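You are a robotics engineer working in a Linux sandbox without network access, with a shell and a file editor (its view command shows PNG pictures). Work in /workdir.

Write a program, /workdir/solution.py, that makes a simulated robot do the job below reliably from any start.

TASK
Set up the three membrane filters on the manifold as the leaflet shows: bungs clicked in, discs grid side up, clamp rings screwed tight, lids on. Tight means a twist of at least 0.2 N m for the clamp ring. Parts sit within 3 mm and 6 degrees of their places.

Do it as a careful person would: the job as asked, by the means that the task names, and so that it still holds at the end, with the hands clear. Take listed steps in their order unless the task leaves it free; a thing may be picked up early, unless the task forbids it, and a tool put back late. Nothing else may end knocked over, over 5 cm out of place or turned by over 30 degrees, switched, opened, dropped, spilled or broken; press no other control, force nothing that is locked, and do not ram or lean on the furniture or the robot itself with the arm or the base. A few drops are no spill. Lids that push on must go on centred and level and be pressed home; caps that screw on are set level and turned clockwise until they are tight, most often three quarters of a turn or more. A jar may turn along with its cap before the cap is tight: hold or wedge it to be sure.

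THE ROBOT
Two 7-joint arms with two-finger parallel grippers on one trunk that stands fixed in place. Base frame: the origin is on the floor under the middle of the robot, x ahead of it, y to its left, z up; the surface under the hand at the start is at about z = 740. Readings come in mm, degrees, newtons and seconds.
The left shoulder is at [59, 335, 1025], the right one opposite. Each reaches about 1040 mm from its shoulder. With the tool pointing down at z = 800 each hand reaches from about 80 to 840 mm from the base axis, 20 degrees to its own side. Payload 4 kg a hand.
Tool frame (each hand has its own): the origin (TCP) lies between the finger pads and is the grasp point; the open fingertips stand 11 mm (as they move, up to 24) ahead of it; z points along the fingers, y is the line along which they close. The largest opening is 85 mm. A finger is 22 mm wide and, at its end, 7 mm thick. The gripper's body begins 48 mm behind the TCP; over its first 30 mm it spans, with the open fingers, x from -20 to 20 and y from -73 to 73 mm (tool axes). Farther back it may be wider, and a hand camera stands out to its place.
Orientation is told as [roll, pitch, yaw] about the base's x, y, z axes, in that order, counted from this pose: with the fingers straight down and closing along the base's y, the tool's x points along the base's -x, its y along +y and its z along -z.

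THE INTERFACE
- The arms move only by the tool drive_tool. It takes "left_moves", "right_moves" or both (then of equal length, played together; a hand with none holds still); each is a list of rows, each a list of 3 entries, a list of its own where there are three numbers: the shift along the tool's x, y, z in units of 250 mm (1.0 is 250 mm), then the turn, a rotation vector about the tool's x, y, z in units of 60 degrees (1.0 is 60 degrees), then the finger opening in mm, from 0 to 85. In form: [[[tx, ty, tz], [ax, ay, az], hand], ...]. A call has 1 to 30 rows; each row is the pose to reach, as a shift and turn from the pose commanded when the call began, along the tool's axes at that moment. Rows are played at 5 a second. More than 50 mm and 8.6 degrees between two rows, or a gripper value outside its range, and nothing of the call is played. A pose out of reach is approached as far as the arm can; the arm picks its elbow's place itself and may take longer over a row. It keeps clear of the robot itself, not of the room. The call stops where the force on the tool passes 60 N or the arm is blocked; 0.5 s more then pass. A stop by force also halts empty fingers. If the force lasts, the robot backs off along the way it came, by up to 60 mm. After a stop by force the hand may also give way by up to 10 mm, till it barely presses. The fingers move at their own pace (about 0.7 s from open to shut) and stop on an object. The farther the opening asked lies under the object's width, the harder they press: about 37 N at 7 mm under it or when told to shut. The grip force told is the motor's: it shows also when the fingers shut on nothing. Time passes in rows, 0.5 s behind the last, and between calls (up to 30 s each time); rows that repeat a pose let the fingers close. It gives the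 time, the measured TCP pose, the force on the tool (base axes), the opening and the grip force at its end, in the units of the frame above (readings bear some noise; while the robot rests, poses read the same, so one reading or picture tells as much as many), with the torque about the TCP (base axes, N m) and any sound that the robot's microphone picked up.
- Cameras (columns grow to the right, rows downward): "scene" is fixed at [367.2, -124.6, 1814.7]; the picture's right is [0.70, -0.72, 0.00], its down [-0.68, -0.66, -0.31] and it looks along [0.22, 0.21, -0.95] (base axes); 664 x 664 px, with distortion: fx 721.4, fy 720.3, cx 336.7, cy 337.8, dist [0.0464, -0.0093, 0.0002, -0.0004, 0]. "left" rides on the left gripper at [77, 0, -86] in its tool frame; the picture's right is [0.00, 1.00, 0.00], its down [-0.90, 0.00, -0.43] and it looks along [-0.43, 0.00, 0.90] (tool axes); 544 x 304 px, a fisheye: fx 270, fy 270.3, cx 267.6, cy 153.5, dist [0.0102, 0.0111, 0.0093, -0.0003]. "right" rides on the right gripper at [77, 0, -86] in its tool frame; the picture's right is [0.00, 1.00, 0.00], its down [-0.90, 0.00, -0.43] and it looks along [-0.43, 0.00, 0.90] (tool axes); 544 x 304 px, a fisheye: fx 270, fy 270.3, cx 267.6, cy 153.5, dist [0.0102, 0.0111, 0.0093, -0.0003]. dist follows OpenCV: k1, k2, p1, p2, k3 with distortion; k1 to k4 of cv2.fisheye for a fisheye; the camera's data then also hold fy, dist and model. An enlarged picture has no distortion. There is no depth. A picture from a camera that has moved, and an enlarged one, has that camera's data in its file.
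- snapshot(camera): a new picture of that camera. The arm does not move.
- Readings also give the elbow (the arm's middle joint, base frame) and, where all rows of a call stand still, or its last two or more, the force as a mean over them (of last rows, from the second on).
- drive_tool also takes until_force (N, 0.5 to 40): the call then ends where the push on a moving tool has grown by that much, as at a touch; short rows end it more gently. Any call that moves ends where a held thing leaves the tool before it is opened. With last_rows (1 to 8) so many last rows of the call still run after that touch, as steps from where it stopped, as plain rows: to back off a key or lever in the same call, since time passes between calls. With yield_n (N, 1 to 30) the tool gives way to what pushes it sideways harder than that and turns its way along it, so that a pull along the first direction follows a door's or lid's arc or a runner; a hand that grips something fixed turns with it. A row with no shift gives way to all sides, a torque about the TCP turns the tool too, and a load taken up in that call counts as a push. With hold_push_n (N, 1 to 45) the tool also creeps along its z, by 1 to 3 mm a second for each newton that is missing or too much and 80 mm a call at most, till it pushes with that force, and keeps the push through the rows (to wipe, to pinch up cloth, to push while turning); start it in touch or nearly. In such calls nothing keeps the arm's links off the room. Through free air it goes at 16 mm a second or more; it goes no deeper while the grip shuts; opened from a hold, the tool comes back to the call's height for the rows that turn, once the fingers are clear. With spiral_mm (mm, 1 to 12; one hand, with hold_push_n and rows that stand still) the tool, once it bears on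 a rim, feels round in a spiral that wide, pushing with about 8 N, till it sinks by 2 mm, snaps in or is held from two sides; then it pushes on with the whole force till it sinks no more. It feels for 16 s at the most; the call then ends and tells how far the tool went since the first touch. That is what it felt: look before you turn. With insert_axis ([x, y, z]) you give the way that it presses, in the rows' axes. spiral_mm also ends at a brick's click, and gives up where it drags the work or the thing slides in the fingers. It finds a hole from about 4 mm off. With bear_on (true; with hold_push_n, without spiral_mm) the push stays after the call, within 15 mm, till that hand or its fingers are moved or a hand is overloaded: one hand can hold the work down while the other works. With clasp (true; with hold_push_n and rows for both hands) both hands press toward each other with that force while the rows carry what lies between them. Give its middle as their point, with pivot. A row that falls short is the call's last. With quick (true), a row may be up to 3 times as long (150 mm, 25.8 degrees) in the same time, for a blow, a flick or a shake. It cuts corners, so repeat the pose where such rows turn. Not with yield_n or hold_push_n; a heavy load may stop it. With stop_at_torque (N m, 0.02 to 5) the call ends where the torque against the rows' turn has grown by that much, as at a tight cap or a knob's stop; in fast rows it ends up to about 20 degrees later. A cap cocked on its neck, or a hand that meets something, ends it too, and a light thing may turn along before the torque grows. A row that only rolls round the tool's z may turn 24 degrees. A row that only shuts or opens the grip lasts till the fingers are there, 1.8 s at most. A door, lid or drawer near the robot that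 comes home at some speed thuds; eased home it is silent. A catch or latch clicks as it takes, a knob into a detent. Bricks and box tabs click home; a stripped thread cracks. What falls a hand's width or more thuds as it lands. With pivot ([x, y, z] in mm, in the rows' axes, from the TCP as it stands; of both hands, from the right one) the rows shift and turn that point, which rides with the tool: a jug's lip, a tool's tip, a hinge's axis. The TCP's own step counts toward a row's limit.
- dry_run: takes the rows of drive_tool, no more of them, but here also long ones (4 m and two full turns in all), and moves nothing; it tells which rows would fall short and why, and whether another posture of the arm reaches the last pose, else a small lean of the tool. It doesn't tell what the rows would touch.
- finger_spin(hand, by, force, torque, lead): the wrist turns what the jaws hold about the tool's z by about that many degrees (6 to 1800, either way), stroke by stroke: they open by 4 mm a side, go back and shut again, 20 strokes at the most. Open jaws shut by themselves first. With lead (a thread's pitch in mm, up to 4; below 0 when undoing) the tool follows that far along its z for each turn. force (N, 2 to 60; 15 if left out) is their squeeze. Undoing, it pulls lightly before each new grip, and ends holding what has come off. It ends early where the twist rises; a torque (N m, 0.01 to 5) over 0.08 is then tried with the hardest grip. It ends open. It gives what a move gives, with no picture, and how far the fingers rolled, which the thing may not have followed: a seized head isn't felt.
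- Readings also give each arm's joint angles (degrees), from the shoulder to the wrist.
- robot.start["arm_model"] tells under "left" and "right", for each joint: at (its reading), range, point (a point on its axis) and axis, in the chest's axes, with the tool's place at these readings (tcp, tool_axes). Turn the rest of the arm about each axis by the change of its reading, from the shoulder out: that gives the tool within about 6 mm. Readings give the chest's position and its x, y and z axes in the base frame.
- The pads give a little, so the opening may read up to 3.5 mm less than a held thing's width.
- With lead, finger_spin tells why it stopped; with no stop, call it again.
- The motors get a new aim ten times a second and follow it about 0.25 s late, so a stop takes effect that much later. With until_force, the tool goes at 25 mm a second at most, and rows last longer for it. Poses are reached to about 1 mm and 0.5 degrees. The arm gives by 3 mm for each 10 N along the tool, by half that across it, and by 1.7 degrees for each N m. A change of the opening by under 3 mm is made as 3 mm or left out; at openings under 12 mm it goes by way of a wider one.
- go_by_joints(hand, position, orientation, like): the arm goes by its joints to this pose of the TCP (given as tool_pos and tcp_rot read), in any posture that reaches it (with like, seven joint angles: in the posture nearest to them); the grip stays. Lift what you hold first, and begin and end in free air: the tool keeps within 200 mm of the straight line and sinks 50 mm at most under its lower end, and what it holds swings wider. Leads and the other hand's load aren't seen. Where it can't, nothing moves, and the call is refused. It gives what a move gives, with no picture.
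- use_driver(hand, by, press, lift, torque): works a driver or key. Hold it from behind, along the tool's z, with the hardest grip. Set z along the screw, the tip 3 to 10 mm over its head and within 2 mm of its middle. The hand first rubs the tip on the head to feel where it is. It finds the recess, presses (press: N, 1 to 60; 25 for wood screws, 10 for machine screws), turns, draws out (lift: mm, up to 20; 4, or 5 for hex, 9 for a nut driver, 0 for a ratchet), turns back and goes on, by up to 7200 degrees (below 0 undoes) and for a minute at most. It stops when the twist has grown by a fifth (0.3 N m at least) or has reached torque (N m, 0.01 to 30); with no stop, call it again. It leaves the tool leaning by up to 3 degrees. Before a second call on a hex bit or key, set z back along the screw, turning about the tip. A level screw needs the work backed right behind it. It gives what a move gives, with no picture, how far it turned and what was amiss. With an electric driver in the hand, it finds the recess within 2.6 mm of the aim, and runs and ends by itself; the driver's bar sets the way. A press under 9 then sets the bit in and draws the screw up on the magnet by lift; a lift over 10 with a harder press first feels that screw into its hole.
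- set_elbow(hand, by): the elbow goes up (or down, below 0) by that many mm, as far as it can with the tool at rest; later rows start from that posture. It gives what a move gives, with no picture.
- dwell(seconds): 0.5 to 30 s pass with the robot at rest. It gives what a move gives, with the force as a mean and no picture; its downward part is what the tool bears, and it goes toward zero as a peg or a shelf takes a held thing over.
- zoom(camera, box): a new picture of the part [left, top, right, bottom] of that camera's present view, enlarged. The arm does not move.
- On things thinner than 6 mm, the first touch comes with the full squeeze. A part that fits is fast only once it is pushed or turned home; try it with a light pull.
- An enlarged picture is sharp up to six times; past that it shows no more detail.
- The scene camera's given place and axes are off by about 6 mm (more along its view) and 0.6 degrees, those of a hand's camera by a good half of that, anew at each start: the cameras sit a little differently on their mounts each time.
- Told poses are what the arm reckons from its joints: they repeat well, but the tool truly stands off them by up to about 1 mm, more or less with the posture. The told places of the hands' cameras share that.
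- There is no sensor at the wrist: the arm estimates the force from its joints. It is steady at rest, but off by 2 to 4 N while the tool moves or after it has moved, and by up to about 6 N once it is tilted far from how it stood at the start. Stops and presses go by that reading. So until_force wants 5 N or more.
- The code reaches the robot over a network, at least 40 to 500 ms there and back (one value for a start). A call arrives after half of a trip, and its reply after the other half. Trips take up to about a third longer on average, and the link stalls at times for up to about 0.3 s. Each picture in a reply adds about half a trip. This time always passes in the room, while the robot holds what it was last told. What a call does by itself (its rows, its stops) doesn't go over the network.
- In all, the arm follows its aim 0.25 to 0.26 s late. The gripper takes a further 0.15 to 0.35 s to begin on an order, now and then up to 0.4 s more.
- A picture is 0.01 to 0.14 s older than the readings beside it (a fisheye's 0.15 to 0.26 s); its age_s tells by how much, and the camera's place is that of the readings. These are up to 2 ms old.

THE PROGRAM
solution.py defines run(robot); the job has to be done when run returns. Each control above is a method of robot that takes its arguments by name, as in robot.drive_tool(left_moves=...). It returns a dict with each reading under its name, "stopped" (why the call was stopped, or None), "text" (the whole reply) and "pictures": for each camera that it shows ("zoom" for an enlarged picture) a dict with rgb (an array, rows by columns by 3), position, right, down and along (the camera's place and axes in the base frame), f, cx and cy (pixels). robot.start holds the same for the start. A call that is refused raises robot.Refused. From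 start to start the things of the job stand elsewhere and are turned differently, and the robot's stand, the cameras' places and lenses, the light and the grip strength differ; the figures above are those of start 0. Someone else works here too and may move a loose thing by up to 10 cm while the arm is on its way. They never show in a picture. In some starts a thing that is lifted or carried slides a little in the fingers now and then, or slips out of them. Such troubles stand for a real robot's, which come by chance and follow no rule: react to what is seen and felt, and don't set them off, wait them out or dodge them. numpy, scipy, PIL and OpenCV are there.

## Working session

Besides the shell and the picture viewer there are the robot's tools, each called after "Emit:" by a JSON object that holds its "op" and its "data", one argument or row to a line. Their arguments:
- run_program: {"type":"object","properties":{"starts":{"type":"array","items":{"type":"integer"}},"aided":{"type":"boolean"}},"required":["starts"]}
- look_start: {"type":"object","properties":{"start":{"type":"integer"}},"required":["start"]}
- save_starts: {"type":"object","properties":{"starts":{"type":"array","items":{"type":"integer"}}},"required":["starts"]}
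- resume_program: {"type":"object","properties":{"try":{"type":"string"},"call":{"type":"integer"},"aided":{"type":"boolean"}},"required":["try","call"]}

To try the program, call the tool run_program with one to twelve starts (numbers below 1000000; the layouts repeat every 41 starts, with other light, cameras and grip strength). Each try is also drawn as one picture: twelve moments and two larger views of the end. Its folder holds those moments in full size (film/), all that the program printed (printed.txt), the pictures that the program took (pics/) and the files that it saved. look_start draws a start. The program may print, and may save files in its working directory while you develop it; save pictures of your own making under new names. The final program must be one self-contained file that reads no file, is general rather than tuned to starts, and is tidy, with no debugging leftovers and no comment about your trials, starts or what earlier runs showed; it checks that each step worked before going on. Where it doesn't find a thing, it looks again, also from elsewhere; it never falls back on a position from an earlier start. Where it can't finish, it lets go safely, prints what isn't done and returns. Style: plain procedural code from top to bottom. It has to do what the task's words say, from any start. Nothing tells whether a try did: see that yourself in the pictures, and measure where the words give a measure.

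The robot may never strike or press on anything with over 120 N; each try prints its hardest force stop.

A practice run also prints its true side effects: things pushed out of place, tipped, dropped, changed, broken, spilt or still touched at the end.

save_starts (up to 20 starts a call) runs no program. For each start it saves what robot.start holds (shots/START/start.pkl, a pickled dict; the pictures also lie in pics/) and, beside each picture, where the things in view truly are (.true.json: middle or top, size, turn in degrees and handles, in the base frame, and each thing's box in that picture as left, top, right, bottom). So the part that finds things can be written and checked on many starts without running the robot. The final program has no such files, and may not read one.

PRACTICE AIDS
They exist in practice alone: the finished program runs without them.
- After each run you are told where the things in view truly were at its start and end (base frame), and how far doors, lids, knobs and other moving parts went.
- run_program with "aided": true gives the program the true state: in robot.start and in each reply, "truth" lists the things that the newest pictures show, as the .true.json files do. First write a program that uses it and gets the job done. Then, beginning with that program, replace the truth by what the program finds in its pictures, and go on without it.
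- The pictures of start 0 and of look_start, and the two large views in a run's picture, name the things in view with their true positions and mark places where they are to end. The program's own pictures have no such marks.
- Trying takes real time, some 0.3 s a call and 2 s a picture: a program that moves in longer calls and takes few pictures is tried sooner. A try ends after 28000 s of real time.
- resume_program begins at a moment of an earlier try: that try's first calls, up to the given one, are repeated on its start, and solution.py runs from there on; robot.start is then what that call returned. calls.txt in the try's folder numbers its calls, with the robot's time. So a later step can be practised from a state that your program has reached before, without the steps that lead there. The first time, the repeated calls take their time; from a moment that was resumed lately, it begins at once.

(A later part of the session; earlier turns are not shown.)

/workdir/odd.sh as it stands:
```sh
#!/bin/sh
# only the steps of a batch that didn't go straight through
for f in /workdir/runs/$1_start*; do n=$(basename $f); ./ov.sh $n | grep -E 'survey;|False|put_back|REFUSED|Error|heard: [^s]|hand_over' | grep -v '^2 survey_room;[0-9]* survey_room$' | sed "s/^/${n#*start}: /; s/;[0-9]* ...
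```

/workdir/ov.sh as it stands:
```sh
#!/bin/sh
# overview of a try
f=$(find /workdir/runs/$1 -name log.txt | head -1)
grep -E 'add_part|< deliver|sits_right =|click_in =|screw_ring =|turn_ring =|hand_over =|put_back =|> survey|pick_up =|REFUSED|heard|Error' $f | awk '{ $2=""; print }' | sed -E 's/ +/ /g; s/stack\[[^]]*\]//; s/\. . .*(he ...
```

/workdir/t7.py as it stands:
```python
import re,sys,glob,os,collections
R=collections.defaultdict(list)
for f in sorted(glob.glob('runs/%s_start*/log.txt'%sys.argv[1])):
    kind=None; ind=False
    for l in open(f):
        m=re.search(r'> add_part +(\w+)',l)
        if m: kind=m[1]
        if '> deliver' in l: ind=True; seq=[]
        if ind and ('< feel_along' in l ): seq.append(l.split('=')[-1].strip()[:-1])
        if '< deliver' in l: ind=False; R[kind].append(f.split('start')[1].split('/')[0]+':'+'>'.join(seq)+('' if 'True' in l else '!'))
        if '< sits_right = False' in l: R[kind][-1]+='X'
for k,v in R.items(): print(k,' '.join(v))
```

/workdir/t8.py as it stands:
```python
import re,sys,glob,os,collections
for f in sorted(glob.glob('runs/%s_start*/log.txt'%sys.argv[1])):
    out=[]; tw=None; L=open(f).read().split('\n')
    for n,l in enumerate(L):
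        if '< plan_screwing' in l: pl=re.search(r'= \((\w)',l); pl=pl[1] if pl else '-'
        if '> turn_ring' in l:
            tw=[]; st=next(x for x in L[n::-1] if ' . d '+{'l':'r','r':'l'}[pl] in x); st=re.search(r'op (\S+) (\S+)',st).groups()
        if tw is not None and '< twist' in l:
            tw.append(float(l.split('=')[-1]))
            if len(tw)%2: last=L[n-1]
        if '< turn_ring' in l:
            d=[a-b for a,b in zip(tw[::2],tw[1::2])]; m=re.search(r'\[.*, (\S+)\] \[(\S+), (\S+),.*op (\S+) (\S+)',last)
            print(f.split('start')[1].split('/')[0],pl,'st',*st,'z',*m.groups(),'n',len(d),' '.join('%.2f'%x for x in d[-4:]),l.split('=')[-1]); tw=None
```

Emit:
{"op": "run_program", "data": {
  "starts": [155,156,157,158,159,160,161,162,165,167,172,175]
}}

```text
start 155: the program ran to its end; ended at 1373 s after 869 calls; force stops 0; side effects: none; picture: runs/030_start155/film.png
truly, at the start (base frame, mm): filter manifold middle [579.0, 166.0, 774.0], turned -91.0 degrees; filter holder middle [467.0, 498.0, 769.0], turned 93.0 degrees; membrane disc middle [307.0, 319.0, 758.0], turned -100.0 degrees; filter funnel middle [498.0, -136.0, 772.0], turned 104.0 degrees; funnel lid middle [363.0, 116.0, 754.0], turned 119.0 degrees; filter holder middle [470.0, 208.0, 769.0], turned 97.0 degrees; membrane disc middle [378.0, 305.0, 758.0], turned -100.0 degrees; filter funnel middle [317.0, -54.0, 772.0], turned -31.0 degrees; funnel lid middle [554.0, -46.0, 754.0], turned -177.0 degrees; filter holder middle [343.0, 215.0, 769.0], turned 84.0 degrees; membrane disc middle [449.0, 292.0, 758.0], turned -100.0 degrees; filter funnel middle [419.0, -58.0, 772.0], turned -146.0 degrees; funnel lid middle [470.0,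 63.0, 754.0], turned 154.0 degrees; rubber bung middle [443.0, 141.0, 753.0], turned 106.0 degrees; clamp ring middle [631.0, -129.0, 750.0], turned -1.0 degrees; rubber bung middle [313.0, 498.0, 753.0], turned 75.0 degrees
truly, at the end (base frame, mm): filter manifold middle [579.0, 165.0, 774.0], turned -91.0 degrees; filter holder middle [577.0, 70.0, 825.0], turned 78.0 degrees; filter funnel middle [579.0, 165.0, 886.0], turned 137.0 degrees; funnel lid middle [577.0, 70.0, 925.0], turned 119.0 degrees; filter holder middle [581.0, 260.0, 825.0], turned 55.0 degrees; filter funnel middle [577.0, 70.0, 886.0], turned 73.0 degrees; funnel lid middle [579.0, 166.0, 925.0], turned -102.0 degrees; filter holder middle [579.0, 165.0, 825.0], turned 27.0 degrees; filter funnel middle [581.0, 260.0, 886.0], turned -83.0 degrees; funnel lid middle [581.0, 260.0, 925.0], turned -161.0 degrees; rubber bung middle [581.0, 260.0, 807.0], turned -180.0 degrees; clamp ring middle [579.0, 165.0, 852.0], turned -88.0 degrees; rubber bung middle [577.0, 71.0, 807.0], turned 87.0 degrees; clamp ring middle [577.0, 70.0, 852.0], turned -5.0 degrees; rubber bung middle [579.0, 165.0, 807.0], turned 86.0 degrees; clamp ring middle [581.0, 260.0, 852.0], turned -150.0 degrees
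All three filters are set up.
t 1372.6 calls 869

start 156: the program ran to its end; ended at 1901 s after 980 calls; force stops 0; side effects: none; picture: runs/030_start156/film.png
truly, at the start (base frame, mm): filter manifold middle [745.0, 99.0, 774.0], turned -92.0 degrees; filter holder middle [484.0, 365.0, 774.0], turned -91.0 degrees; membrane disc middle [455.0, 278.0, 758.0], turned -88.0 degrees; filter funnel middle [601.0, -119.0, 772.0], turned 19.0 degrees; funnel lid middle [485.0, 121.0, 754.0], turned -100.0 degrees; filter holder middle [845.0, 335.0, 769.0], turned -161.0 degrees; membrane disc middle [526.0, 281.0, 758.0], turned -88.0 degrees; filter funnel middle [748.0, -125.0, 772.0], turned 43.0 degrees; funnel lid middle [463.0, 443.0, 754.0], turned 32.0 degrees; filter holder middle [519.0, 198.0, 769.0], turned -161.0 degrees; membrane disc middle [598.0, 283.0, 758.0], turned -88.0 degrees; filter funnel middle [507.0, -213.0, 772.0], turned 93.0 degrees; funnel lid middle [609.0, 214.0, 754.0], turned -110.0 degrees; rubber bung middle [573.0, 79.0, 753.0], turned -118.0 degrees; clamp ring middle [493.0, -50.0, 750.0], turned -171.0 degrees; rubber bung middle [578.0, -31.0, 753.0], turned -56.0 degrees
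truly, at the end (base frame, mm): filter manifold middle [745.0, 99.0, 774.0], turned -92.0 degrees; filter holder middle [743.0, 4.0, 825.0], turned 40.0 degrees; membrane disc middle [745.0, 98.0, 853.0], turned 113.0 degrees; filter funnel middle [745.0, 98.0, 886.0], turned -21.0 degrees; funnel lid middle [746.0, 98.0, 925.0], turned -71.0 degrees; filter holder middle [748.0, 194.0, 825.0], turned 117.0 degrees; membrane disc middle [748.0, 194.0, 853.0], turned 130.0 degrees; filter funnel middle [748.0, 194.0, 886.0], turned -73.0 degrees; funnel lid middle [744.0, 4.0, 925.0], turned -149.0 degrees; filter holder middle [745.0, 99.0, 825.0], turned 88.0 degrees; membrane disc middle [743.0, 4.0, 853.0], turned -124.0 degrees; filter funnel middle [743.0, 4.0, 886.0], turned 111.0 degrees; funnel lid middle [749.0, 194.0, 925.0], turned -140.0 degrees; rubber bung middle [748.0, 194.0, 807.0], turned -75.0 degrees; clamp ring middle [745.0, 99.0, 852.0], turned 136.0 degrees; rubber bung middle [745.0, 99.0, 807.0], turned -41.0 degrees
All three filters are set up.
t 1900.9 calls 980

start 157: the program ran to its end; ended at 1561 s after 919 calls; force stops 0; side effects: none; picture: runs/030_start157/film.png
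truly, at the start (base frame, mm): filter manifold middle [542.0, 100.0, 774.0], turned -95.0 degrees; filter holder middle [245.0, 440.0, 769.0], turned -177.0 degrees; membrane disc middle [250.0, 283.0, 758.0], turned -90.0 degrees; filter funnel middle [293.0, 32.0, 772.0], turned 73.0 degrees; funnel lid middle [427.0, 122.0, 754.0], turned -77.0 degrees; filter holder middle [420.0, 444.0, 769.0], turned 110.0 degrees; membrane disc middle [322.0, 283.0, 758.0], turned -90.0 degrees; filter funnel middle [469.0, -146.0, 772.0], turned -26.0 degrees; funnel lid middle [606.0, -146.0, 754.0], turned -1.0 degrees; filter holder middle [555.0, 419.0, 769.0], turned -39.0 degrees; membrane disc middle [394.0, 284.0, 758.0], turned -90.0 degrees; filter funnel middle [431.0, -62.0, 772.0], turned -21.0 degrees; funnel lid middle [416.0, 30.0, 754.0], turned -66.0 degrees; rubber bung middle [324.0, 210.0, 753.0], turned -111.0 degrees; clamp ring middle [271.0, -105.0, 750.0], turned 13.0 degrees; rubber bung middle [289.0, 124.0, 753.0], turned -88.0 degrees
truly, at the end (base frame, mm): filter manifold middle [542.0, 100.0, 774.0], turned -95.0 degrees; filter holder middle [534.0, 6.0, 825.0], turned 123.0 degrees; filter funnel middle [541.0, 99.0, 886.0], turned -93.0 degrees; funnel lid middle [550.0, 195.0, 925.0], turned -31.0 degrees; filter holder middle [542.0, 100.0, 825.0], turned 63.0 degrees; filter funnel middle [535.0, 6.0, 886.0], turned -2.0 degrees; funnel lid middle [535.0, 6.0, 925.0], turned 119.0 degrees; filter holder middle [549.0, 195.0, 825.0], turned -105.0 degrees; filter funnel middle [549.0, 195.0, 886.0], turned -27.0 degrees; funnel lid middle [541.0, 99.0, 925.0], turned -36.0 degrees; rubber bung middle [542.0, 100.0, 807.0],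 turned -112.0 degrees; clamp ring middle [542.0, 100.0, 852.0], turned -33.0 degrees; rubber bung middle [534.0, 5.0, 807.0], turned -122.0 degrees; clamp ring middle [549.0, 195.0, 852.0], turned -76.0 degrees; rubber bung middle [549.0, 195.0, 807.0], turned 15.0 degrees; clamp ring middle [534.0, 6.0, 852.0], turned 84.0 degrees
All three filters are set up.
t 1561.0 calls 919

start 158: the program ran to its end; ended at 1344 s after 857 calls; force stops 0; side effects: none; picture: runs/030_start158/film.png
truly, at the start (base frame, mm): filter manifold middle [586.0, 89.0, 774.0], turned -84.0 degrees; filter holder middle [527.0, 445.0, 769.0], turned 84.0 degrees; membrane disc middle [332.0, 274.0, 758.0], turned -81.0 degrees; filter funnel middle [308.0, -169.0, 772.0], turned -45.0 degrees; funnel lid middle [318.0, 188.0, 754.0], turned 179.0 degrees; filter holder middle [621.0, 325.0, 769.0], turned 30.0 degrees; membrane disc middle [404.0, 285.0, 758.0], turned -81.0 degrees; filter funnel middle [401.0, -211.0, 772.0], turned -90.0 degrees; funnel lid middle [334.0, 110.0, 754.0], turned -120.0 degrees; filter holder middle [632.0, 414.0, 769.0], turned 167.0 degrees; membrane disc middle [475.0, 295.0, 758.0], turned -81.0 degrees; filter funnel middle [564.0, -139.0, 772.0], turned -95.0 degrees; funnel lid middle [432.0, 14.0, 754.0], turned 106.0 degrees; rubber bung middle [303.0, 463.0, 753.0], turned 130.0 degrees; clamp ring middle [299.0, -63.0, 750.0], turned -85.0 degrees; rubber bung middle [458.0, 210.0, 753.0], turned 125.0 degrees
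truly, at the end (base frame, mm): filter manifold middle [586.0, 89.0, 774.0], turned -84.0 degrees; filter holder middle [595.0, -5.0, 825.0], turned -140.0 degrees; filter funnel middle [596.0, -6.0, 886.0], turned 26.0 degrees; funnel lid middle [596.0, -6.0, 925.0], turned 90.0 degrees; filter holder middle [576.0, 184.0, 825.0], turned -24.0 degrees; filter funnel middle [586.0, 90.0, 886.0], turned -24.0 degrees; funnel lid middle [586.0, 90.0, 925.0], turned -105.0 degrees; filter holder middle [586.0, 90.0, 825.0], turned 86.0 degrees; membrane disc middle [576.0, 184.0, 853.0], turned -135.0 degrees; filter funnel middle [577.0, 184.0, 886.0], turned -91.0 degrees; funnel lid middle [577.0, 184.0, 925.0], turned 136.0 degrees; rubber bung middle [595.0, -5.0, 807.0], turned 96.0 degrees; clamp ring middle [595.0, -5.0, 852.0], turned 142.0 degrees; rubber bung middle [577.0, 184.0, 807.0], turned 125.0 degrees; clamp ring middle [586.0, 90.0, 852.0], turned 36.0 degrees; rubber bung middle [586.0, 89.0, 807.0], turned -100.0 degrees
All three filters are set up.
t 1343.6 calls 857

start 159: the program ran to its end; ended at 1260 s after 851 calls; force stops 0; side effects: none; picture: runs/030_start159/film.png
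truly, at the start (base frame, mm): filter manifold middle [530.0, 139.0, 774.0], turned 89.0 degrees; filter holder middle [576.0, 407.0, 769.0], turned 155.0 degrees; membrane disc middle [289.0, 296.0, 758.0], turned -88.0 degrees; filter funnel middle [498.0, -94.0, 772.0], turned 173.0 degrees; funnel lid middle [267.0, 93.0, 754.0], turned 79.0 degrees; filter holder middle [382.0, 428.0, 769.0], turned -89.0 degrees; membrane disc middle [361.0, 298.0, 758.0], turned -88.0 degrees; filter funnel middle [335.0, -229.0, 772.0], turned -69.0 degrees; funnel lid middle [412.0, 129.0, 754.0], turned 65.0 degrees; filter holder middle [467.0, 442.0, 769.0], turned 36.0 degrees; membrane disc middle [433.0, 301.0, 758.0], turned -88.0 degrees; filter funnel middle [561.0, -196.0, 772.0], turned -77.0 degrees; funnel lid middle [382.0, -137.0, 754.0], turned 136.0 degrees; rubber bung middle [261.0, 453.0, 753.0], turned 148.0 degrees; clamp ring middle [289.0, -130.0, 750.0], turned 143.0 degrees; rubber bung middle [421.0, 65.0, 753.0], turned 90.0 degrees
truly, at the end (base frame, mm): filter manifold middle [530.0, 138.0, 774.0], turned 89.0 degrees; filter holder middle [531.0, 233.0, 825.0], turned 65.0 degrees; filter funnel middle [532.0, 234.0, 886.0], turned -24.0 degrees; funnel lid middle [530.0, 137.0, 925.0], turned 109.0 degrees; filter holder middle [527.0, 44.0, 825.0], turned -158.0 degrees; membrane disc middle [530.0, 138.0, 853.0], turned -140.0 degrees; filter funnel middle [527.0, 44.0, 886.0], turned -80.0 degrees; funnel lid middle [532.0, 233.0, 925.0], turned 110.0 degrees; filter holder middle [529.0, 138.0, 825.0], turned 13.0 degrees; filter funnel middle [529.0, 138.0, 886.0], turned 21.0 degrees; funnel lid middle [527.0, 44.0, 925.0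], turned 151.0 degrees; rubber bung middle [528.0, 43.0, 807.0], turned 161.0 degrees; clamp ring middle [527.0, 44.0, 852.0], turned 88.0 degrees; rubber bung middle [532.0, 233.0, 807.0], turned 119.0 degrees; clamp ring middle [529.0, 138.0, 852.0], turned -8.0 degrees; rubber bung middle [530.0, 138.0, 807.0], turned 152.0 degrees
All three filters are set up.
t 1260.4 calls 851

start 160: the program ran to its end; ended at 1605 s after 888 calls; force stops 0; side effects: none; picture: runs/030_start160/film.png
truly, at the start (base frame, mm): filter manifold middle [549.0, 124.0, 774.0], turned -91.0 degrees; filter holder middle [274.0, 461.0, 769.0], turned 126.0 degrees; membrane disc middle [303.0, 264.0, 758.0], turned -87.0 degrees; filter funnel middle [388.0, -216.0, 772.0], turned -103.0 degrees; funnel lid middle [424.0, 138.0, 754.0], turned 3.0 degrees; filter holder middle [530.0, 340.0, 769.0], turned -177.0 degrees; membrane disc middle [374.0, 267.0, 758.0], turned -87.0 degrees; filter funnel middle [600.0, -274.0, 772.0], turned 7.0 degrees; funnel lid middle [481.0, -130.0, 754.0], turned 170.0 degrees; filter holder middle [635.0, 369.0, 769.0], turned -101.0 degrees; membrane disc middle [446.0, 271.0, 758.0], turned -87.0 degrees; filter funnel middle [295.0, -87.0, 772.0], turned -128.0 degrees; funnel lid middle [378.0, -116.0, 754.0], turned -116.0 degrees; rubber bung middle [414.0, 450.0, 753.0], turned -41.0 degrees; clamp ring middle [284.0, -176.0, 750.0], turned 17.0 degrees; rubber bung middle [330.0, 199.0, 753.0], turned -162.0 degrees
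truly, at the end (base frame, mm): filter manifold middle [549.0, 124.0, 774.0], turned -91.0 degrees; filter holder middle [548.0, 29.0, 825.0], turned 56.0 degrees; filter funnel middle [549.0, 123.0, 886.0], turned 162.0 degrees; funnel lid middle [551.0, 218.0, 925.0], turned 33.0 degrees; filter holder middle [550.0, 218.0, 825.0], turned 99.0 degrees; filter funnel middle [548.0, 29.0, 886.0], turned -151.0 degrees; funnel lid middle [550.0, 123.0, 925.0], turned -160.0 degrees; filter holder middle [549.0, 123.0, 825.0], turned 115.0 degrees; filter funnel middle [551.0, 219.0, 886.0], turned -20.0 degrees; funnel lid middle [549.0, 29.0, 925.0], turned -116.0 degrees; rubber bung middle [549.0, 29.0, 807.0], turned -8.0 degrees; clamp ring middle [548.0, 29.0, 852.0], turned -52.0 degrees; rubber bung middle [550.0, 219.0, 807.0], turned -148.0 degrees; clamp ring middle [550.0, 218.0, 852.0], turned 1.0 degrees; rubber bung middle [549.0, 124.0, 807.0], turned 56.0 degrees; clamp ring middle [549.0, 123.0, 852.0], turned 151.0 degrees
All three filters are set up.
t 1605.2 calls 888

start 161: the program ran to its end; ended at 1441 s after 860 calls; force stops 0; side effects: none; picture: runs/030_start161/film.png
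truly, at the start (base frame, mm): filter manifold middle [646.0, 86.0, 774.0], turned -89.0 degrees; filter holder middle [519.0, 214.0, 769.0], turned -79.0 degrees; membrane disc middle [352.0, 291.0, 758.0], turned -84.0 degrees; filter funnel middle [533.0, 107.0, 772.0], turned -113.0 degrees; funnel lid middle [409.0, 197.0, 754.0], turned 176.0 degrees; filter holder middle [721.0, 366.0, 769.0], turned 4.0 degrees; membrane disc middle [423.0, 299.0, 758.0], turned -84.0 degrees; filter funnel middle [544.0, 1.0, 772.0], turned -165.0 degrees; funnel lid middle [439.0, -48.0, 754.0], turned 100.0 degrees; filter holder middle [620.0, 419.0, 769.0], turned -47.0 degrees; membrane disc middle [495.0, 307.0, 758.0], turned -84.0 degrees; filter funnel middle [731.0, -199.0, 772.0], turned -21.0 degrees; funnel lid middle [416.0, -212.0, 754.0], turned -92.0 degrees; rubber bung middle [461.0, 129.0, 753.0], turned -89.0 degrees; clamp ring middle [357.0, -106.0, 750.0], turned -99.0 degrees; rubber bung middle [493.0, 475.0, 753.0], turned 66.0 degrees
truly, at the end (base frame, mm): filter manifold middle [646.0, 86.0, 774.0], turned -89.0 degrees; filter holder middle [644.0, 181.0, 825.0], turned -79.0 degrees; filter funnel middle [644.0, 181.0, 886.0], turned 44.0 degrees; funnel lid middle [645.0, 180.0, 925.0], turned 176.0 degrees; filter holder middle [645.0, 86.0, 825.0], turned -13.0 degrees; filter funnel middle [646.0, 86.0, 886.0], turned 129.0 degrees; funnel lid middle [646.0, 85.0, 925.0], turned 132.0 degrees; filter holder middle [647.0, -9.0, 825.0], turned -108.0 degrees; membrane disc middle [644.0, 181.0, 853.0], turned -97.0 degrees; filter funnel middle [647.0, -10.0, 886.0], turned -5.0 degrees; funnel lid middle [648.0, -9.0, 925.0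], turned 14.0 degrees; rubber bung middle [644.0, 181.0, 807.0], turned -75.0 degrees; clamp ring middle [647.0, -9.0, 852.0], turned -25.0 degrees; rubber bung middle [647.0, -9.0, 807.0], turned 19.0 degrees; clamp ring middle [645.0, 86.0, 852.0], turned 41.0 degrees; rubber bung middle [646.0, 86.0, 807.0], turned 133.0 degrees
All three filters are set up.
t 1440.4 calls 860

start 162: the program ran to its end; ended at 1503 s after 867 calls; force stops 0; side effects: none; picture: runs/030_start162/film.png
truly, at the start (base frame, mm): filter manifold middle [546.0, 76.0, 774.0], turned -94.0 degrees; filter holder middle [296.0, 372.0, 774.0], turned -90.0 degrees; membrane disc middle [289.0, 280.0, 758.0], turned -82.0 degrees; filter funnel middle [483.0, -158.0, 772.0], turned 6.0 degrees; funnel lid middle [320.0, 194.0, 754.0], turned 179.0 degrees; filter holder middle [328.0, 449.0, 769.0], turned -68.0 degrees; membrane disc middle [360.0, 290.0, 758.0], turned -82.0 degrees; filter funnel middle [259.0, -206.0, 772.0], turned 16.0 degrees; funnel lid middle [411.0, 95.0, 754.0], turned -103.0 degrees; filter holder middle [440.0, 465.0, 769.0], turned 150.0 degrees; membrane disc middle [431.0, 299.0, 758.0], turned -82.0 degrees; filter funnel middle [362.0, -178.0, 772.0], turned 9.0 degrees; funnel lid middle [426.0, 14.0, 754.0], turned -11.0 degrees; rubber bung middle [245.0, 202.0, 753.0], turned 63.0 degrees; clamp ring middle [277.0, -95.0, 750.0], turned 102.0 degrees; rubber bung middle [411.0, 176.0, 753.0], turned -103.0 degrees
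truly, at the end (base frame, mm): filter manifold middle [546.0, 76.0, 774.0], turned -94.0 degrees; filter holder middle [546.0, 75.0, 825.0], turned 157.0 degrees; filter funnel middle [552.0, 170.0, 886.0], turned -150.0 degrees; funnel lid middle [541.0, -18.0, 925.0], turned -122.0 degrees; filter holder middle [540.0, -19.0, 825.0], turned -127.0 degrees; filter funnel middle [540.0, -19.0, 886.0], turned 95.0 degrees; funnel lid middle [552.0, 170.0, 925.0], turned -73.0 degrees; filter holder middle [552.0, 170.0, 825.0], turned 97.0 degrees; filter funnel middle [546.0, 75.0, 886.0], turned 124.0 degrees; funnel lid middle [546.0, 74.0, 925.0], turned 20.0 degrees; rubber bung middle [540.0, -19.0, 807.0], turned 60.0 degrees; clamp ring middle [540.0, -19.0, 852.0], turned 57.0 degrees; rubber bung middle [552.0, 170.0, 807.0], turned -88.0 degrees; clamp ring middle [546.0, 75.0, 852.0], turned -152.0 degrees; rubber bung middle [546.0, 76.0, 807.0], turned 143.0 degrees; clamp ring middle [552.0, 170.0, 852.0], turned 177.0 degrees
All three filters are set up.
t 1502.4 calls 867

start 165: the program ran to its end; ended at 1415 s after 919 calls; force stops 0; side effects: none; picture: runs/030_start165/film.png
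truly, at the start (base frame, mm): filter manifold middle [520.0, 105.0, 774.0], turned -89.0 degrees; filter holder middle [269.0, 438.0, 769.0], turned 162.0 degrees; membrane disc middle [266.0, 262.0, 758.0], turned -85.0 degrees; filter funnel middle [455.0, -210.0, 772.0], turned 133.0 degrees; funnel lid middle [396.0, -10.0, 754.0], turned -120.0 degrees; filter holder middle [447.0, 410.0, 769.0], turned -18.0 degrees; membrane disc middle [338.0, 269.0, 758.0], turned -85.0 degrees; filter funnel middle [539.0, -196.0, 772.0], turned -1.0 degrees; funnel lid middle [379.0, -117.0, 754.0], turned -61.0 degrees; filter holder middle [559.0, 346.0, 769.0], turned -91.0 degrees; membrane disc middle [409.0, 275.0, 758.0], turned -85.0 degrees; filter funnel middle [513.0, -121.0, 772.0], turned 22.0 degrees; funnel lid middle [414.0, 132.0, 754.0], turned 173.0 degrees; rubber bung middle [268.0, 159.0, 753.0], turned 119.0 degrees; clamp ring middle [274.0, -96.0, 750.0], turned 152.0 degrees; rubber bung middle [346.0, 177.0, 753.0], turned 154.0 degrees
truly, at the end (base frame, mm): filter manifold middle [520.0, 105.0, 774.0], turned -89.0 degrees; filter holder middle [521.0, 10.0, 825.0], turned 103.0 degrees; membrane disc middle [521.0, 10.0, 853.0], turned -159.0 degrees; filter funnel middle [520.0, 105.0, 886.0], turned 164.0 degrees; funnel lid middle [521.0, 106.0, 925.0], turned -120.0 degrees; filter holder middle [520.0, 105.0, 825.0], turned -133.0 degrees; membrane disc middle [520.0, 105.0, 853.0], turned -170.0 degrees; filter funnel middle [519.0, 200.0, 886.0], turned 121.0 degrees; funnel lid middle [522.0, 11.0, 925.0], turned -61.0 degrees; filter holder middle [519.0, 200.0, 825.0], turned -166.0 degrees; membrane disc middle [519.0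, 200.0, 853.0], turned -147.0 degrees; filter funnel middle [521.0, 10.0, 886.0], turned 133.0 degrees; funnel lid middle [520.0, 200.0, 925.0], turned -127.0 degrees; rubber bung middle [521.0, 10.0, 807.0], turned 133.0 degrees; clamp ring middle [520.0, 105.0, 852.0], turned 96.0 degrees; rubber bung middle [520.0, 105.0, 807.0], turned 152.0 degrees
All three filters are set up.
t 1414.7 calls 919

start 167: the program ran to its end; ended at 1314 s after 843 calls; force stops 0; side effects: none; picture: runs/030_start167/film.png
truly, at the start (base frame, mm): filter manifold middle [542.0, 140.0, 774.0], turned -84.0 degrees; filter holder middle [285.0, 422.0, 769.0], turned 38.0 degrees; membrane disc middle [250.0, 279.0, 758.0], turned -90.0 degrees; filter funnel middle [330.0, -200.0, 772.0], turned 3.0 degrees; funnel lid middle [433.0, -7.0, 754.0], turned 33.0 degrees; filter holder middle [477.0, 450.0, 769.0], turned 88.0 degrees; membrane disc middle [322.0, 279.0, 758.0], turned -90.0 degrees; filter funnel middle [432.0, -209.0, 772.0], turned 133.0 degrees; funnel lid middle [397.0, 88.0, 754.0], turned 5.0 degrees; filter holder middle [544.0, 364.0, 774.0], turned -87.0 degrees; membrane disc middle [394.0, 279.0, 758.0], turned -90.0 degrees; filter funnel middle [552.0, -93.0, 772.0], turned 18.0 degrees; funnel lid middle [336.0, 4.0, 754.0], turned -89.0 degrees; rubber bung middle [241.0, 354.0, 753.0], turned 91.0 degrees; clamp ring middle [281.0, -81.0, 750.0], turned -74.0 degrees; rubber bung middle [440.0, 149.0, 753.0], turned -107.0 degrees
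truly, at the end (base frame, mm): filter manifold middle [542.0, 140.0, 774.0], turned -84.0 degrees; filter holder middle [551.0, 46.0, 825.0], turned -59.0 degrees; filter funnel middle [552.0, 46.0, 886.0], turned -131.0 degrees; funnel lid middle [542.0, 140.0, 925.0], turned 63.0 degrees; filter holder middle [542.0, 140.0, 825.0], turned 68.0 degrees; filter funnel middle [542.0, 140.0, 886.0], turned 51.0 degrees; funnel lid middle [533.0, 234.0, 925.0], turned 20.0 degrees; filter holder middle [532.0, 235.0, 825.0], turned 172.0 degrees; filter funnel middle [533.0, 235.0, 886.0], turned -137.0 degrees; funnel lid middle [552.0, 46.0, 925.0], turned -74.0 degrees; rubber bung middle [551.0, 45.0, 807.0], turned 44.0 degrees; clamp ring middle [551.0, 46.0, 852.0], turned -111.0 degrees; rubber bung middle [542.0, 140.0, 807.0], turned -93.0 degrees; clamp ring middle [542.0, 140.0, 852.0], turned 7.0 degrees; rubber bung middle [533.0, 235.0, 807.0], turned 69.0 degrees; clamp ring middle [532.0, 235.0, 852.0], turned -85.0 degrees
All three filters are set up.
t 1313.7 calls 843

start 172: the program ran to its end; ended at 1262 s after 857 calls; force stops 0; side effects: none; picture: runs/030_start172/film.png
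truly, at the start (base frame, mm): filter manifold middle [532.0, 211.0, 774.0], turned -85.0 degrees; filter holder middle [530.0, 565.0, 769.0], turned 79.0 degrees; membrane disc middle [270.0, 400.0, 758.0], turned -97.0 degrees; filter funnel middle [263.0, 15.0, 772.0], turned -127.0 degrees; funnel lid middle [253.0, 215.0, 754.0], turned 178.0 degrees; filter holder middle [408.0, 197.0, 769.0], turned 88.0 degrees; membrane disc middle [342.0, 392.0, 758.0], turned -97.0 degrees; filter funnel middle [268.0, -94.0, 772.0], turned 7.0 degrees; funnel lid middle [325.0, 214.0, 754.0], turned 54.0 degrees; filter holder middle [541.0, 476.0, 769.0], turned -89.0 degrees; membrane disc middle [413.0, 383.0, 758.0], turned -97.0 degrees; filter funnel middle [461.0, -42.0, 772.0], turned -131.0 degrees; funnel lid middle [357.0, 302.0, 754.0], turned -149.0 degrees; rubber bung middle [400.0, 544.0, 753.0], turned -164.0 degrees; clamp ring middle [360.0, 95.0, 750.0], turned 136.0 degrees; rubber bung middle [283.0, 99.0, 753.0], turned 74.0 degrees
truly, at the end (base frame, mm): filter manifold middle [532.0, 211.0, 774.0], turned -85.0 degrees; filter holder middle [540.0, 116.0, 825.0], turned 33.0 degrees; filter funnel middle [532.0, 211.0, 886.0], turned -36.0 degrees; funnel lid middle [541.0, 116.0, 925.0], turned 163.0 degrees; filter holder middle [524.0, 306.0, 825.0], turned 50.0 degrees; filter funnel middle [541.0, 117.0, 886.0], turned 24.0 degrees; funnel lid middle [533.0, 210.0, 925.0], turned 69.0 degrees; filter holder middle [532.0, 211.0, 825.0], turned -171.0 degrees; membrane disc middle [524.0, 306.0, 853.0], turned -164.0 degrees; filter funnel middle [524.0, 306.0, 886.0], turned 141.0 degrees; funnel lid middle [525.0, 305.0, 925.0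], turned -133.0 degrees; rubber bung middle [540.0, 116.0, 807.0], turned -150.0 degrees; clamp ring middle [524.0, 306.0, 852.0], turned 97.0 degrees; rubber bung middle [532.0, 211.0, 807.0], turned 117.0 degrees; clamp ring middle [540.0, 116.0, 852.0], turned 100.0 degrees; rubber bung middle [524.0, 305.0, 807.0], turned 174.0 degrees
All three filters are set up.
t 1262.1 calls 857

start 175: the program ran to its end; ended at 1504 s after 915 calls; force stops 0; side effects: none; picture: runs/030_start175/film.png
truly, at the start (base frame, mm): filter manifold middle [593.0, 172.0, 774.0], turned -87.0 degrees; filter holder middle [669.0, 412.0, 769.0], turned -141.0 degrees; membrane disc middle [346.0, 310.0, 758.0], turned -93.0 degrees; filter funnel middle [380.0, -46.0, 772.0], turned -32.0 degrees; funnel lid middle [401.0, 182.0, 754.0], turned -14.0 degrees; filter holder middle [323.0, 499.0, 769.0], turned -148.0 degrees; membrane disc middle [418.0, 307.0, 758.0], turned -93.0 degrees; filter funnel middle [577.0, -62.0, 772.0], turned 102.0 degrees; funnel lid middle [468.0, 164.0, 754.0], turned -179.0 degrees; filter holder middle [410.0, 409.0, 774.0], turned -122.0 degrees; membrane disc middle [490.0, 304.0, 758.0], turned -93.0 degrees; filter funnel middle [461.0, -26.0, 772.0], turned -21.0 degrees; funnel lid middle [444.0, 67.0, 754.0], turned -103.0 degrees; rubber bung middle [301.0, 114.0, 753.0], turned -9.0 degrees; clamp ring middle [289.0, -6.0, 750.0], turned 96.0 degrees; rubber bung middle [471.0, 239.0, 753.0], turned 129.0 degrees
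truly, at the end (base frame, mm): filter manifold middle [593.0, 172.0, 774.0], turned -87.0 degrees; filter holder middle [588.0, 267.0, 825.0], turned 162.0 degrees; membrane disc middle [598.0, 77.0, 853.0], turned 168.0 degrees; filter funnel middle [597.0, 77.0, 886.0], turned -49.0 degrees; funnel lid middle [598.0, 77.0, 925.0], turned -16.0 degrees; filter holder middle [597.0, 77.0, 825.0], turned 145.0 degrees; membrane disc middle [593.0, 172.0, 853.0], turned 176.0 degrees; filter funnel middle [593.0, 171.0, 886.0], turned -54.0 degrees; funnel lid middle [589.0, 267.0, 925.0], turned -57.0 degrees; filter holder middle [593.0, 172.0, 825.0], turned 138.0 degrees; membrane disc middle [588.0, 267.0, 853.0], turned -51.0 degrees; filter funnel middle [588.0, 267.0, 886.0], turned 12.0 degrees; funnel lid middle [593.0, 170.0, 925.0], turned -88.0 degrees; rubber bung middle [597.0, 77.0, 807.0], turned -39.0 degrees; clamp ring middle [588.0, 267.0, 852.0], turned 65.0 degrees; rubber bung middle [588.0, 267.0, 807.0], turned 144.0 degrees
All three filters are set up.
t 1503.6 calls 915
```

```bash
cd /workdir && ./odd.sh 030; python t7.py 030 | tail -40; python t8.py 030 | tail -40
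```

```text
156: 303 add_part disc ;318 pick_up=(left,0);319 put_back=None;319 survey;347 sits_right=False;362 pick_up=(left,0);373 deliver=True;376 sits_right=True
157: 830 add_part lid ;843 pick_up=None;843 survey;871 sits_right=False;887 pick_up=(right,0);899 deliver=True;902 sits_right=True;
165: 395 add_part funnel ;409 pick_up=(left,0);410 put_back=None;410 survey;440 sits_right=False;456 pick_up=(right,0);468 deliver=True;471 sits_right=True
175: 308 add_part disc ;322 pick_up=(left,0);324 heard: thud STOP stopped (left hand): the held thing lef;324 deliver=False;325 put_back=None;325 survey;354 sits_right=False;374 pick_up=(left,0);386 deliver=True;389 sits_right=True
bung 155:-0.4>1.6 155:0.1>1.9 155:-0.0>1.6 156:0.3>2.0 156:0.4>1.4 156:-0.5>1.5 157:-0.1>1.3 157:0.0>1.3 157:-0.0>0.9 158:-0.1>0.5 158:-0.1>0.2 158:-0.1>1.3 159:-0.2>2.2 159:-0.3>1.9 159:0.3>1.5 160:-0.5>2.1 160:-0.0>0.4 160:-0.1>2.0 161:-0.2>1.0 161:0.2>1.0 161:-0.7>2.0 162:0.1>1.8 162:-0.6>1.8 162:-0.1>1.7 165:-0.4>0.8 165:0.2>1.9 165:-0.3>1.6 167:0.0>1.7 167:-0.4>1.2 167:0.1>2.1 172:-0.0>1.1 172:-0.0>2.1 172:-0.1>1.7 175:-0.1>0.9 175:-0.4>2.1 175:-0.2>3.9
holder 155:-0.1 155:21.3>-0.1 155:0.1 156:0.3 156:0.5 156:0.6 157:0.3 157:-0.0 157:0.3 158:20.6>-0.4 158:-0.0 158:-0.8 159:-0.1 159:0.1 159:-0.1 160:0.3 160:0.3 160:0.6 161:0.6 161:0.1 161:0.3 162:0.1 162:0.6 162:0.1 165:-0.3 165:-0.0 165:20.8>-0.5 167:21.6>0.4 167:0.1 167:-0.0 172:0.0 172:-0.5 172:0.2 175:21.9>-0.1 175:-0.5 175:0.1
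disc 155:2.2 155:2.5 155:4.1X 156:1.9 156:3.2 156:4.0 157:2.1 157:3.7 157:3.6 158:1.9 158:1.9 158:1.9 159:2.8 159:2.9 159:4.4 160:3.7 160:1.6 160:2.9 161:2.8 161:2.7 161:3.3 162:4.2 162:3.8 162:3.0 165:4.2 165:2.7 165:2.8 167:2.6 167:3.1 167:4.4 172:1.9 172:3.0 172:2.7 175:!X 175:3.4 175:2.5 175:3.2
funnel 155:0.1 155:-0.1 155:0.1 156:0.3 156:-0.0 156:-0.9 157:0.4 157:0.1 157:-0.2 158:-0.0 158:-0.1 158:0.0 159:0.4 159:0.0 159:0.1 160:0.2 160:0.0 160:-0.4 161:0.2 161:0.2 161:-0.3 162:-0.4 162:-0.2 162:-0.2X 165:-0.3 165:-0.5 165:-0.4 167:0.6 167:0.1 167:0.4 172:0.2 172:0.5 172:0.3 175:0.3 175:0.2 175:-0.1
ring 155:-0.5 155:0.7 155:0.3 156:0.3 156:0.4 156:0.5 157:-0.0 157:0.4 157:-0.3 158:-0.2 158:-0.3 158:-0.2 159:-0.2 159:-0.1 159:-0.0 160:-0.0 160:0.0 160:-0.2 161:-0.0 161:-0.0 161:-0.7 162:-0.2 162:0.3 162:-0.0 165:-0.0 165:-0.3 165:-0.7 167:0.3 167:0.5 167:0.6 172:0.4 172:0.0 172:0.3 175:0.2 175:0.1 175:2.0
lid 155:-0.5 155:0.3 155:-0.1 156:0.2 156:0.2 156:-0.1 157:0.1 157:0.1X 157:-0.1 158:-0.6 158:-0.4 158:-0.6 159:0.3 159:0.2 159:0.0 160:0.3 160:0.2 160:0.0 161:0.0 161:-0.3 161:0.4 162:0.0 162:0.0 162:0.4 165:-0.1 165:-0.4 165:-0.6 167:0.3 167:0.3 167:0.0 172:0.2 172:0.2 172:0.5 175:-0.0 175:-0.2 175:-0.4
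155 l st 40.0 32.9 z 878.0 0.0 0.4 57.6 26.1 n 9 0.11 0.06 0.04 0.97  True
155 l st 39.6 27.4 z 877.5 0.1 0.2 58.0 30.3 n 9 0.05 0.02 0.12 1.01  True
155 l st 39.6 27.9 z 877.3 0.1 0.2 58.0 28.1 n 11 0.01 -0.01 0.10 0.69  True
156 l st 39.6 27.8 z 876.1 -0.2 10.3 58.1 25.8 n 9 0.03 -0.03 0.00 0.80  True
156 l st 39.6 28.1 z 876.4 0.3 10.1 58.4 47.0 n 18 0.02 0.00 0.42 0.61  True
156 r st 39.6 27.8 z 876.3 0.0 18.2 57.1 45.1 n 18 0.00 -0.01 0.39 0.69  True
157 l st 39.6 35.1 z 877.3 -0.1 -0.2 58.7 34.2 n 9 0.03 0.07 0.01 0.62  True
157 l st 39.3 29.2 z 876.2 0.0 0.3 57.1 28.4 n 9 0.03 0.07 0.16 0.60  True
157 r st 39.6 35.1 z 876.6 0.0 0.1 57.1 30.3 n 9 0.01 0.02 0.10 0.75  True
158 l st 39.5 32.3 z 876.4 -0.2 0.0 57.1 25.6 n 9 -0.02 0.06 0.09 0.92  True
158 l st 39.5 32.7 z 876.4 0.0 0.0 57.1 25.2 n 9 0.07 0.02 0.01 0.76  True
158 r st 39.5 32.6 z 876.4 0.0 0.4 58.5 41.0 n 10 0.01 0.08 0.32 0.68  True
159 l st 39.2 27.4 z 876.0 -0.2 0.1 57.3 26.2 n 9 0.05 0.07 0.06 0.66  True
159 l st 39.2 32.5 z 876.1 -0.1 0.1 57.3 26.8 n 11 0.13 0.01 -0.03 0.74  True
159 l st 39.6 32.3 z 876.2 0.0 -0.1 57.5 27.2 n 9 0.01 0.04 0.08 0.72  True
160 l st 39.3 38.8 z 877.8 0.3 0.2 57.7 35.4 n 11 0.11 0.33 0.21 1.17  True
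160 l st 39.5 38.3 z 877.7 0.2 0.2 57.7 35.6 n 11 0.05 0.13 0.25 1.21  True
160 l st 39.5 38.9 z 875.9 -0.2 0.0 58.8 24.5 n 9 0.00 0.11 0.07 0.86  True
161 l st 39.1 42.0 z 876.8 -0.2 0.0 58.5 26.1 n 9 0.00 0.07 0.03 0.46  True
161 l st 39.1 42.5 z 877.2 -0.1 0.0 58.5 26.0 n 9 0.01 0.01 0.01 0.88  True
161 r st 39.4 26.7 z 876.9 -0.1 0.3 58.1 22.3 n 9 0.04 0.04 0.00 0.80  True
162 l st 39.6 32.7 z 875.9 0.0 0.0 57.2 25.4 n 9 0.07 0.12 0.04 0.80  True
162 l st 39.6 32.6 z 876.3 0.0 -0.2 57.2 26.8 n 9 0.04 0.08 -0.01 0.67  True
162 r st 39.6 33.2 z 877.0 -0.2 0.2 58.0 30.2 n 9 -0.02 0.00 0.11 0.82  True
165 l st 39.3 32.1 z 876.6 0.2 0.2 57.1 26.8 n 11 0.00 0.07 0.02 0.72  True
165 l st 39.3 32.0 z 876.6 -0.2 0.0 57.1 31.8 n 9 0.08 0.10 0.06 0.71  True
165 r st 39.6 32.9 z 877.3 0.1 0.2 58.0 32.2 n 9 -0.01 0.01 0.09 0.59  True
167 l st 39.1 36.0 z 876.3 0.0 0.2 57.1 32.9 n 9 0.06 0.04 0.19 0.69  True
167 l st 39.1 36.6 z 876.1 -0.2 -0.2 57.1 33.1 n 9 0.01 0.16 0.04 1.10  True
167 l st 39.1 36.3 z 876.5 -0.1 -0.1 58.0 35.7 n 9 0.06 -0.01 -0.01 0.91  True
172 l st 39.6 26.5 z 877.3 -0.3 -0.2 58.0 26.4 n 9 0.06 0.08 0.08 0.43  True
172 l st 39.6 26.1 z 876.8 0.2 -0.2 57.6 24.2 n 9 0.03 0.07 0.05 0.47  True
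172 l st 39.3 26.4 z 875.8 -0.2 -0.2 58.0 29.7 n 9 0.03 0.03 0.08 0.48  True
175 l st 39.6 30.8 z 876.5 0.0 -0.6 57.1 26.6 n 9 0.05 0.00 0.10 0.71  True
175 l st 39.3 30.5 z 876.5 0.1 -0.1 58.8 44.4 n 9 0.12 0.15 0.05 0.78  True
175 l st 39.6 32.3 z 876.6 0.2 -0.4 57.1 28.0 n 9 0.01 0.14 0.09 0.74  True
```

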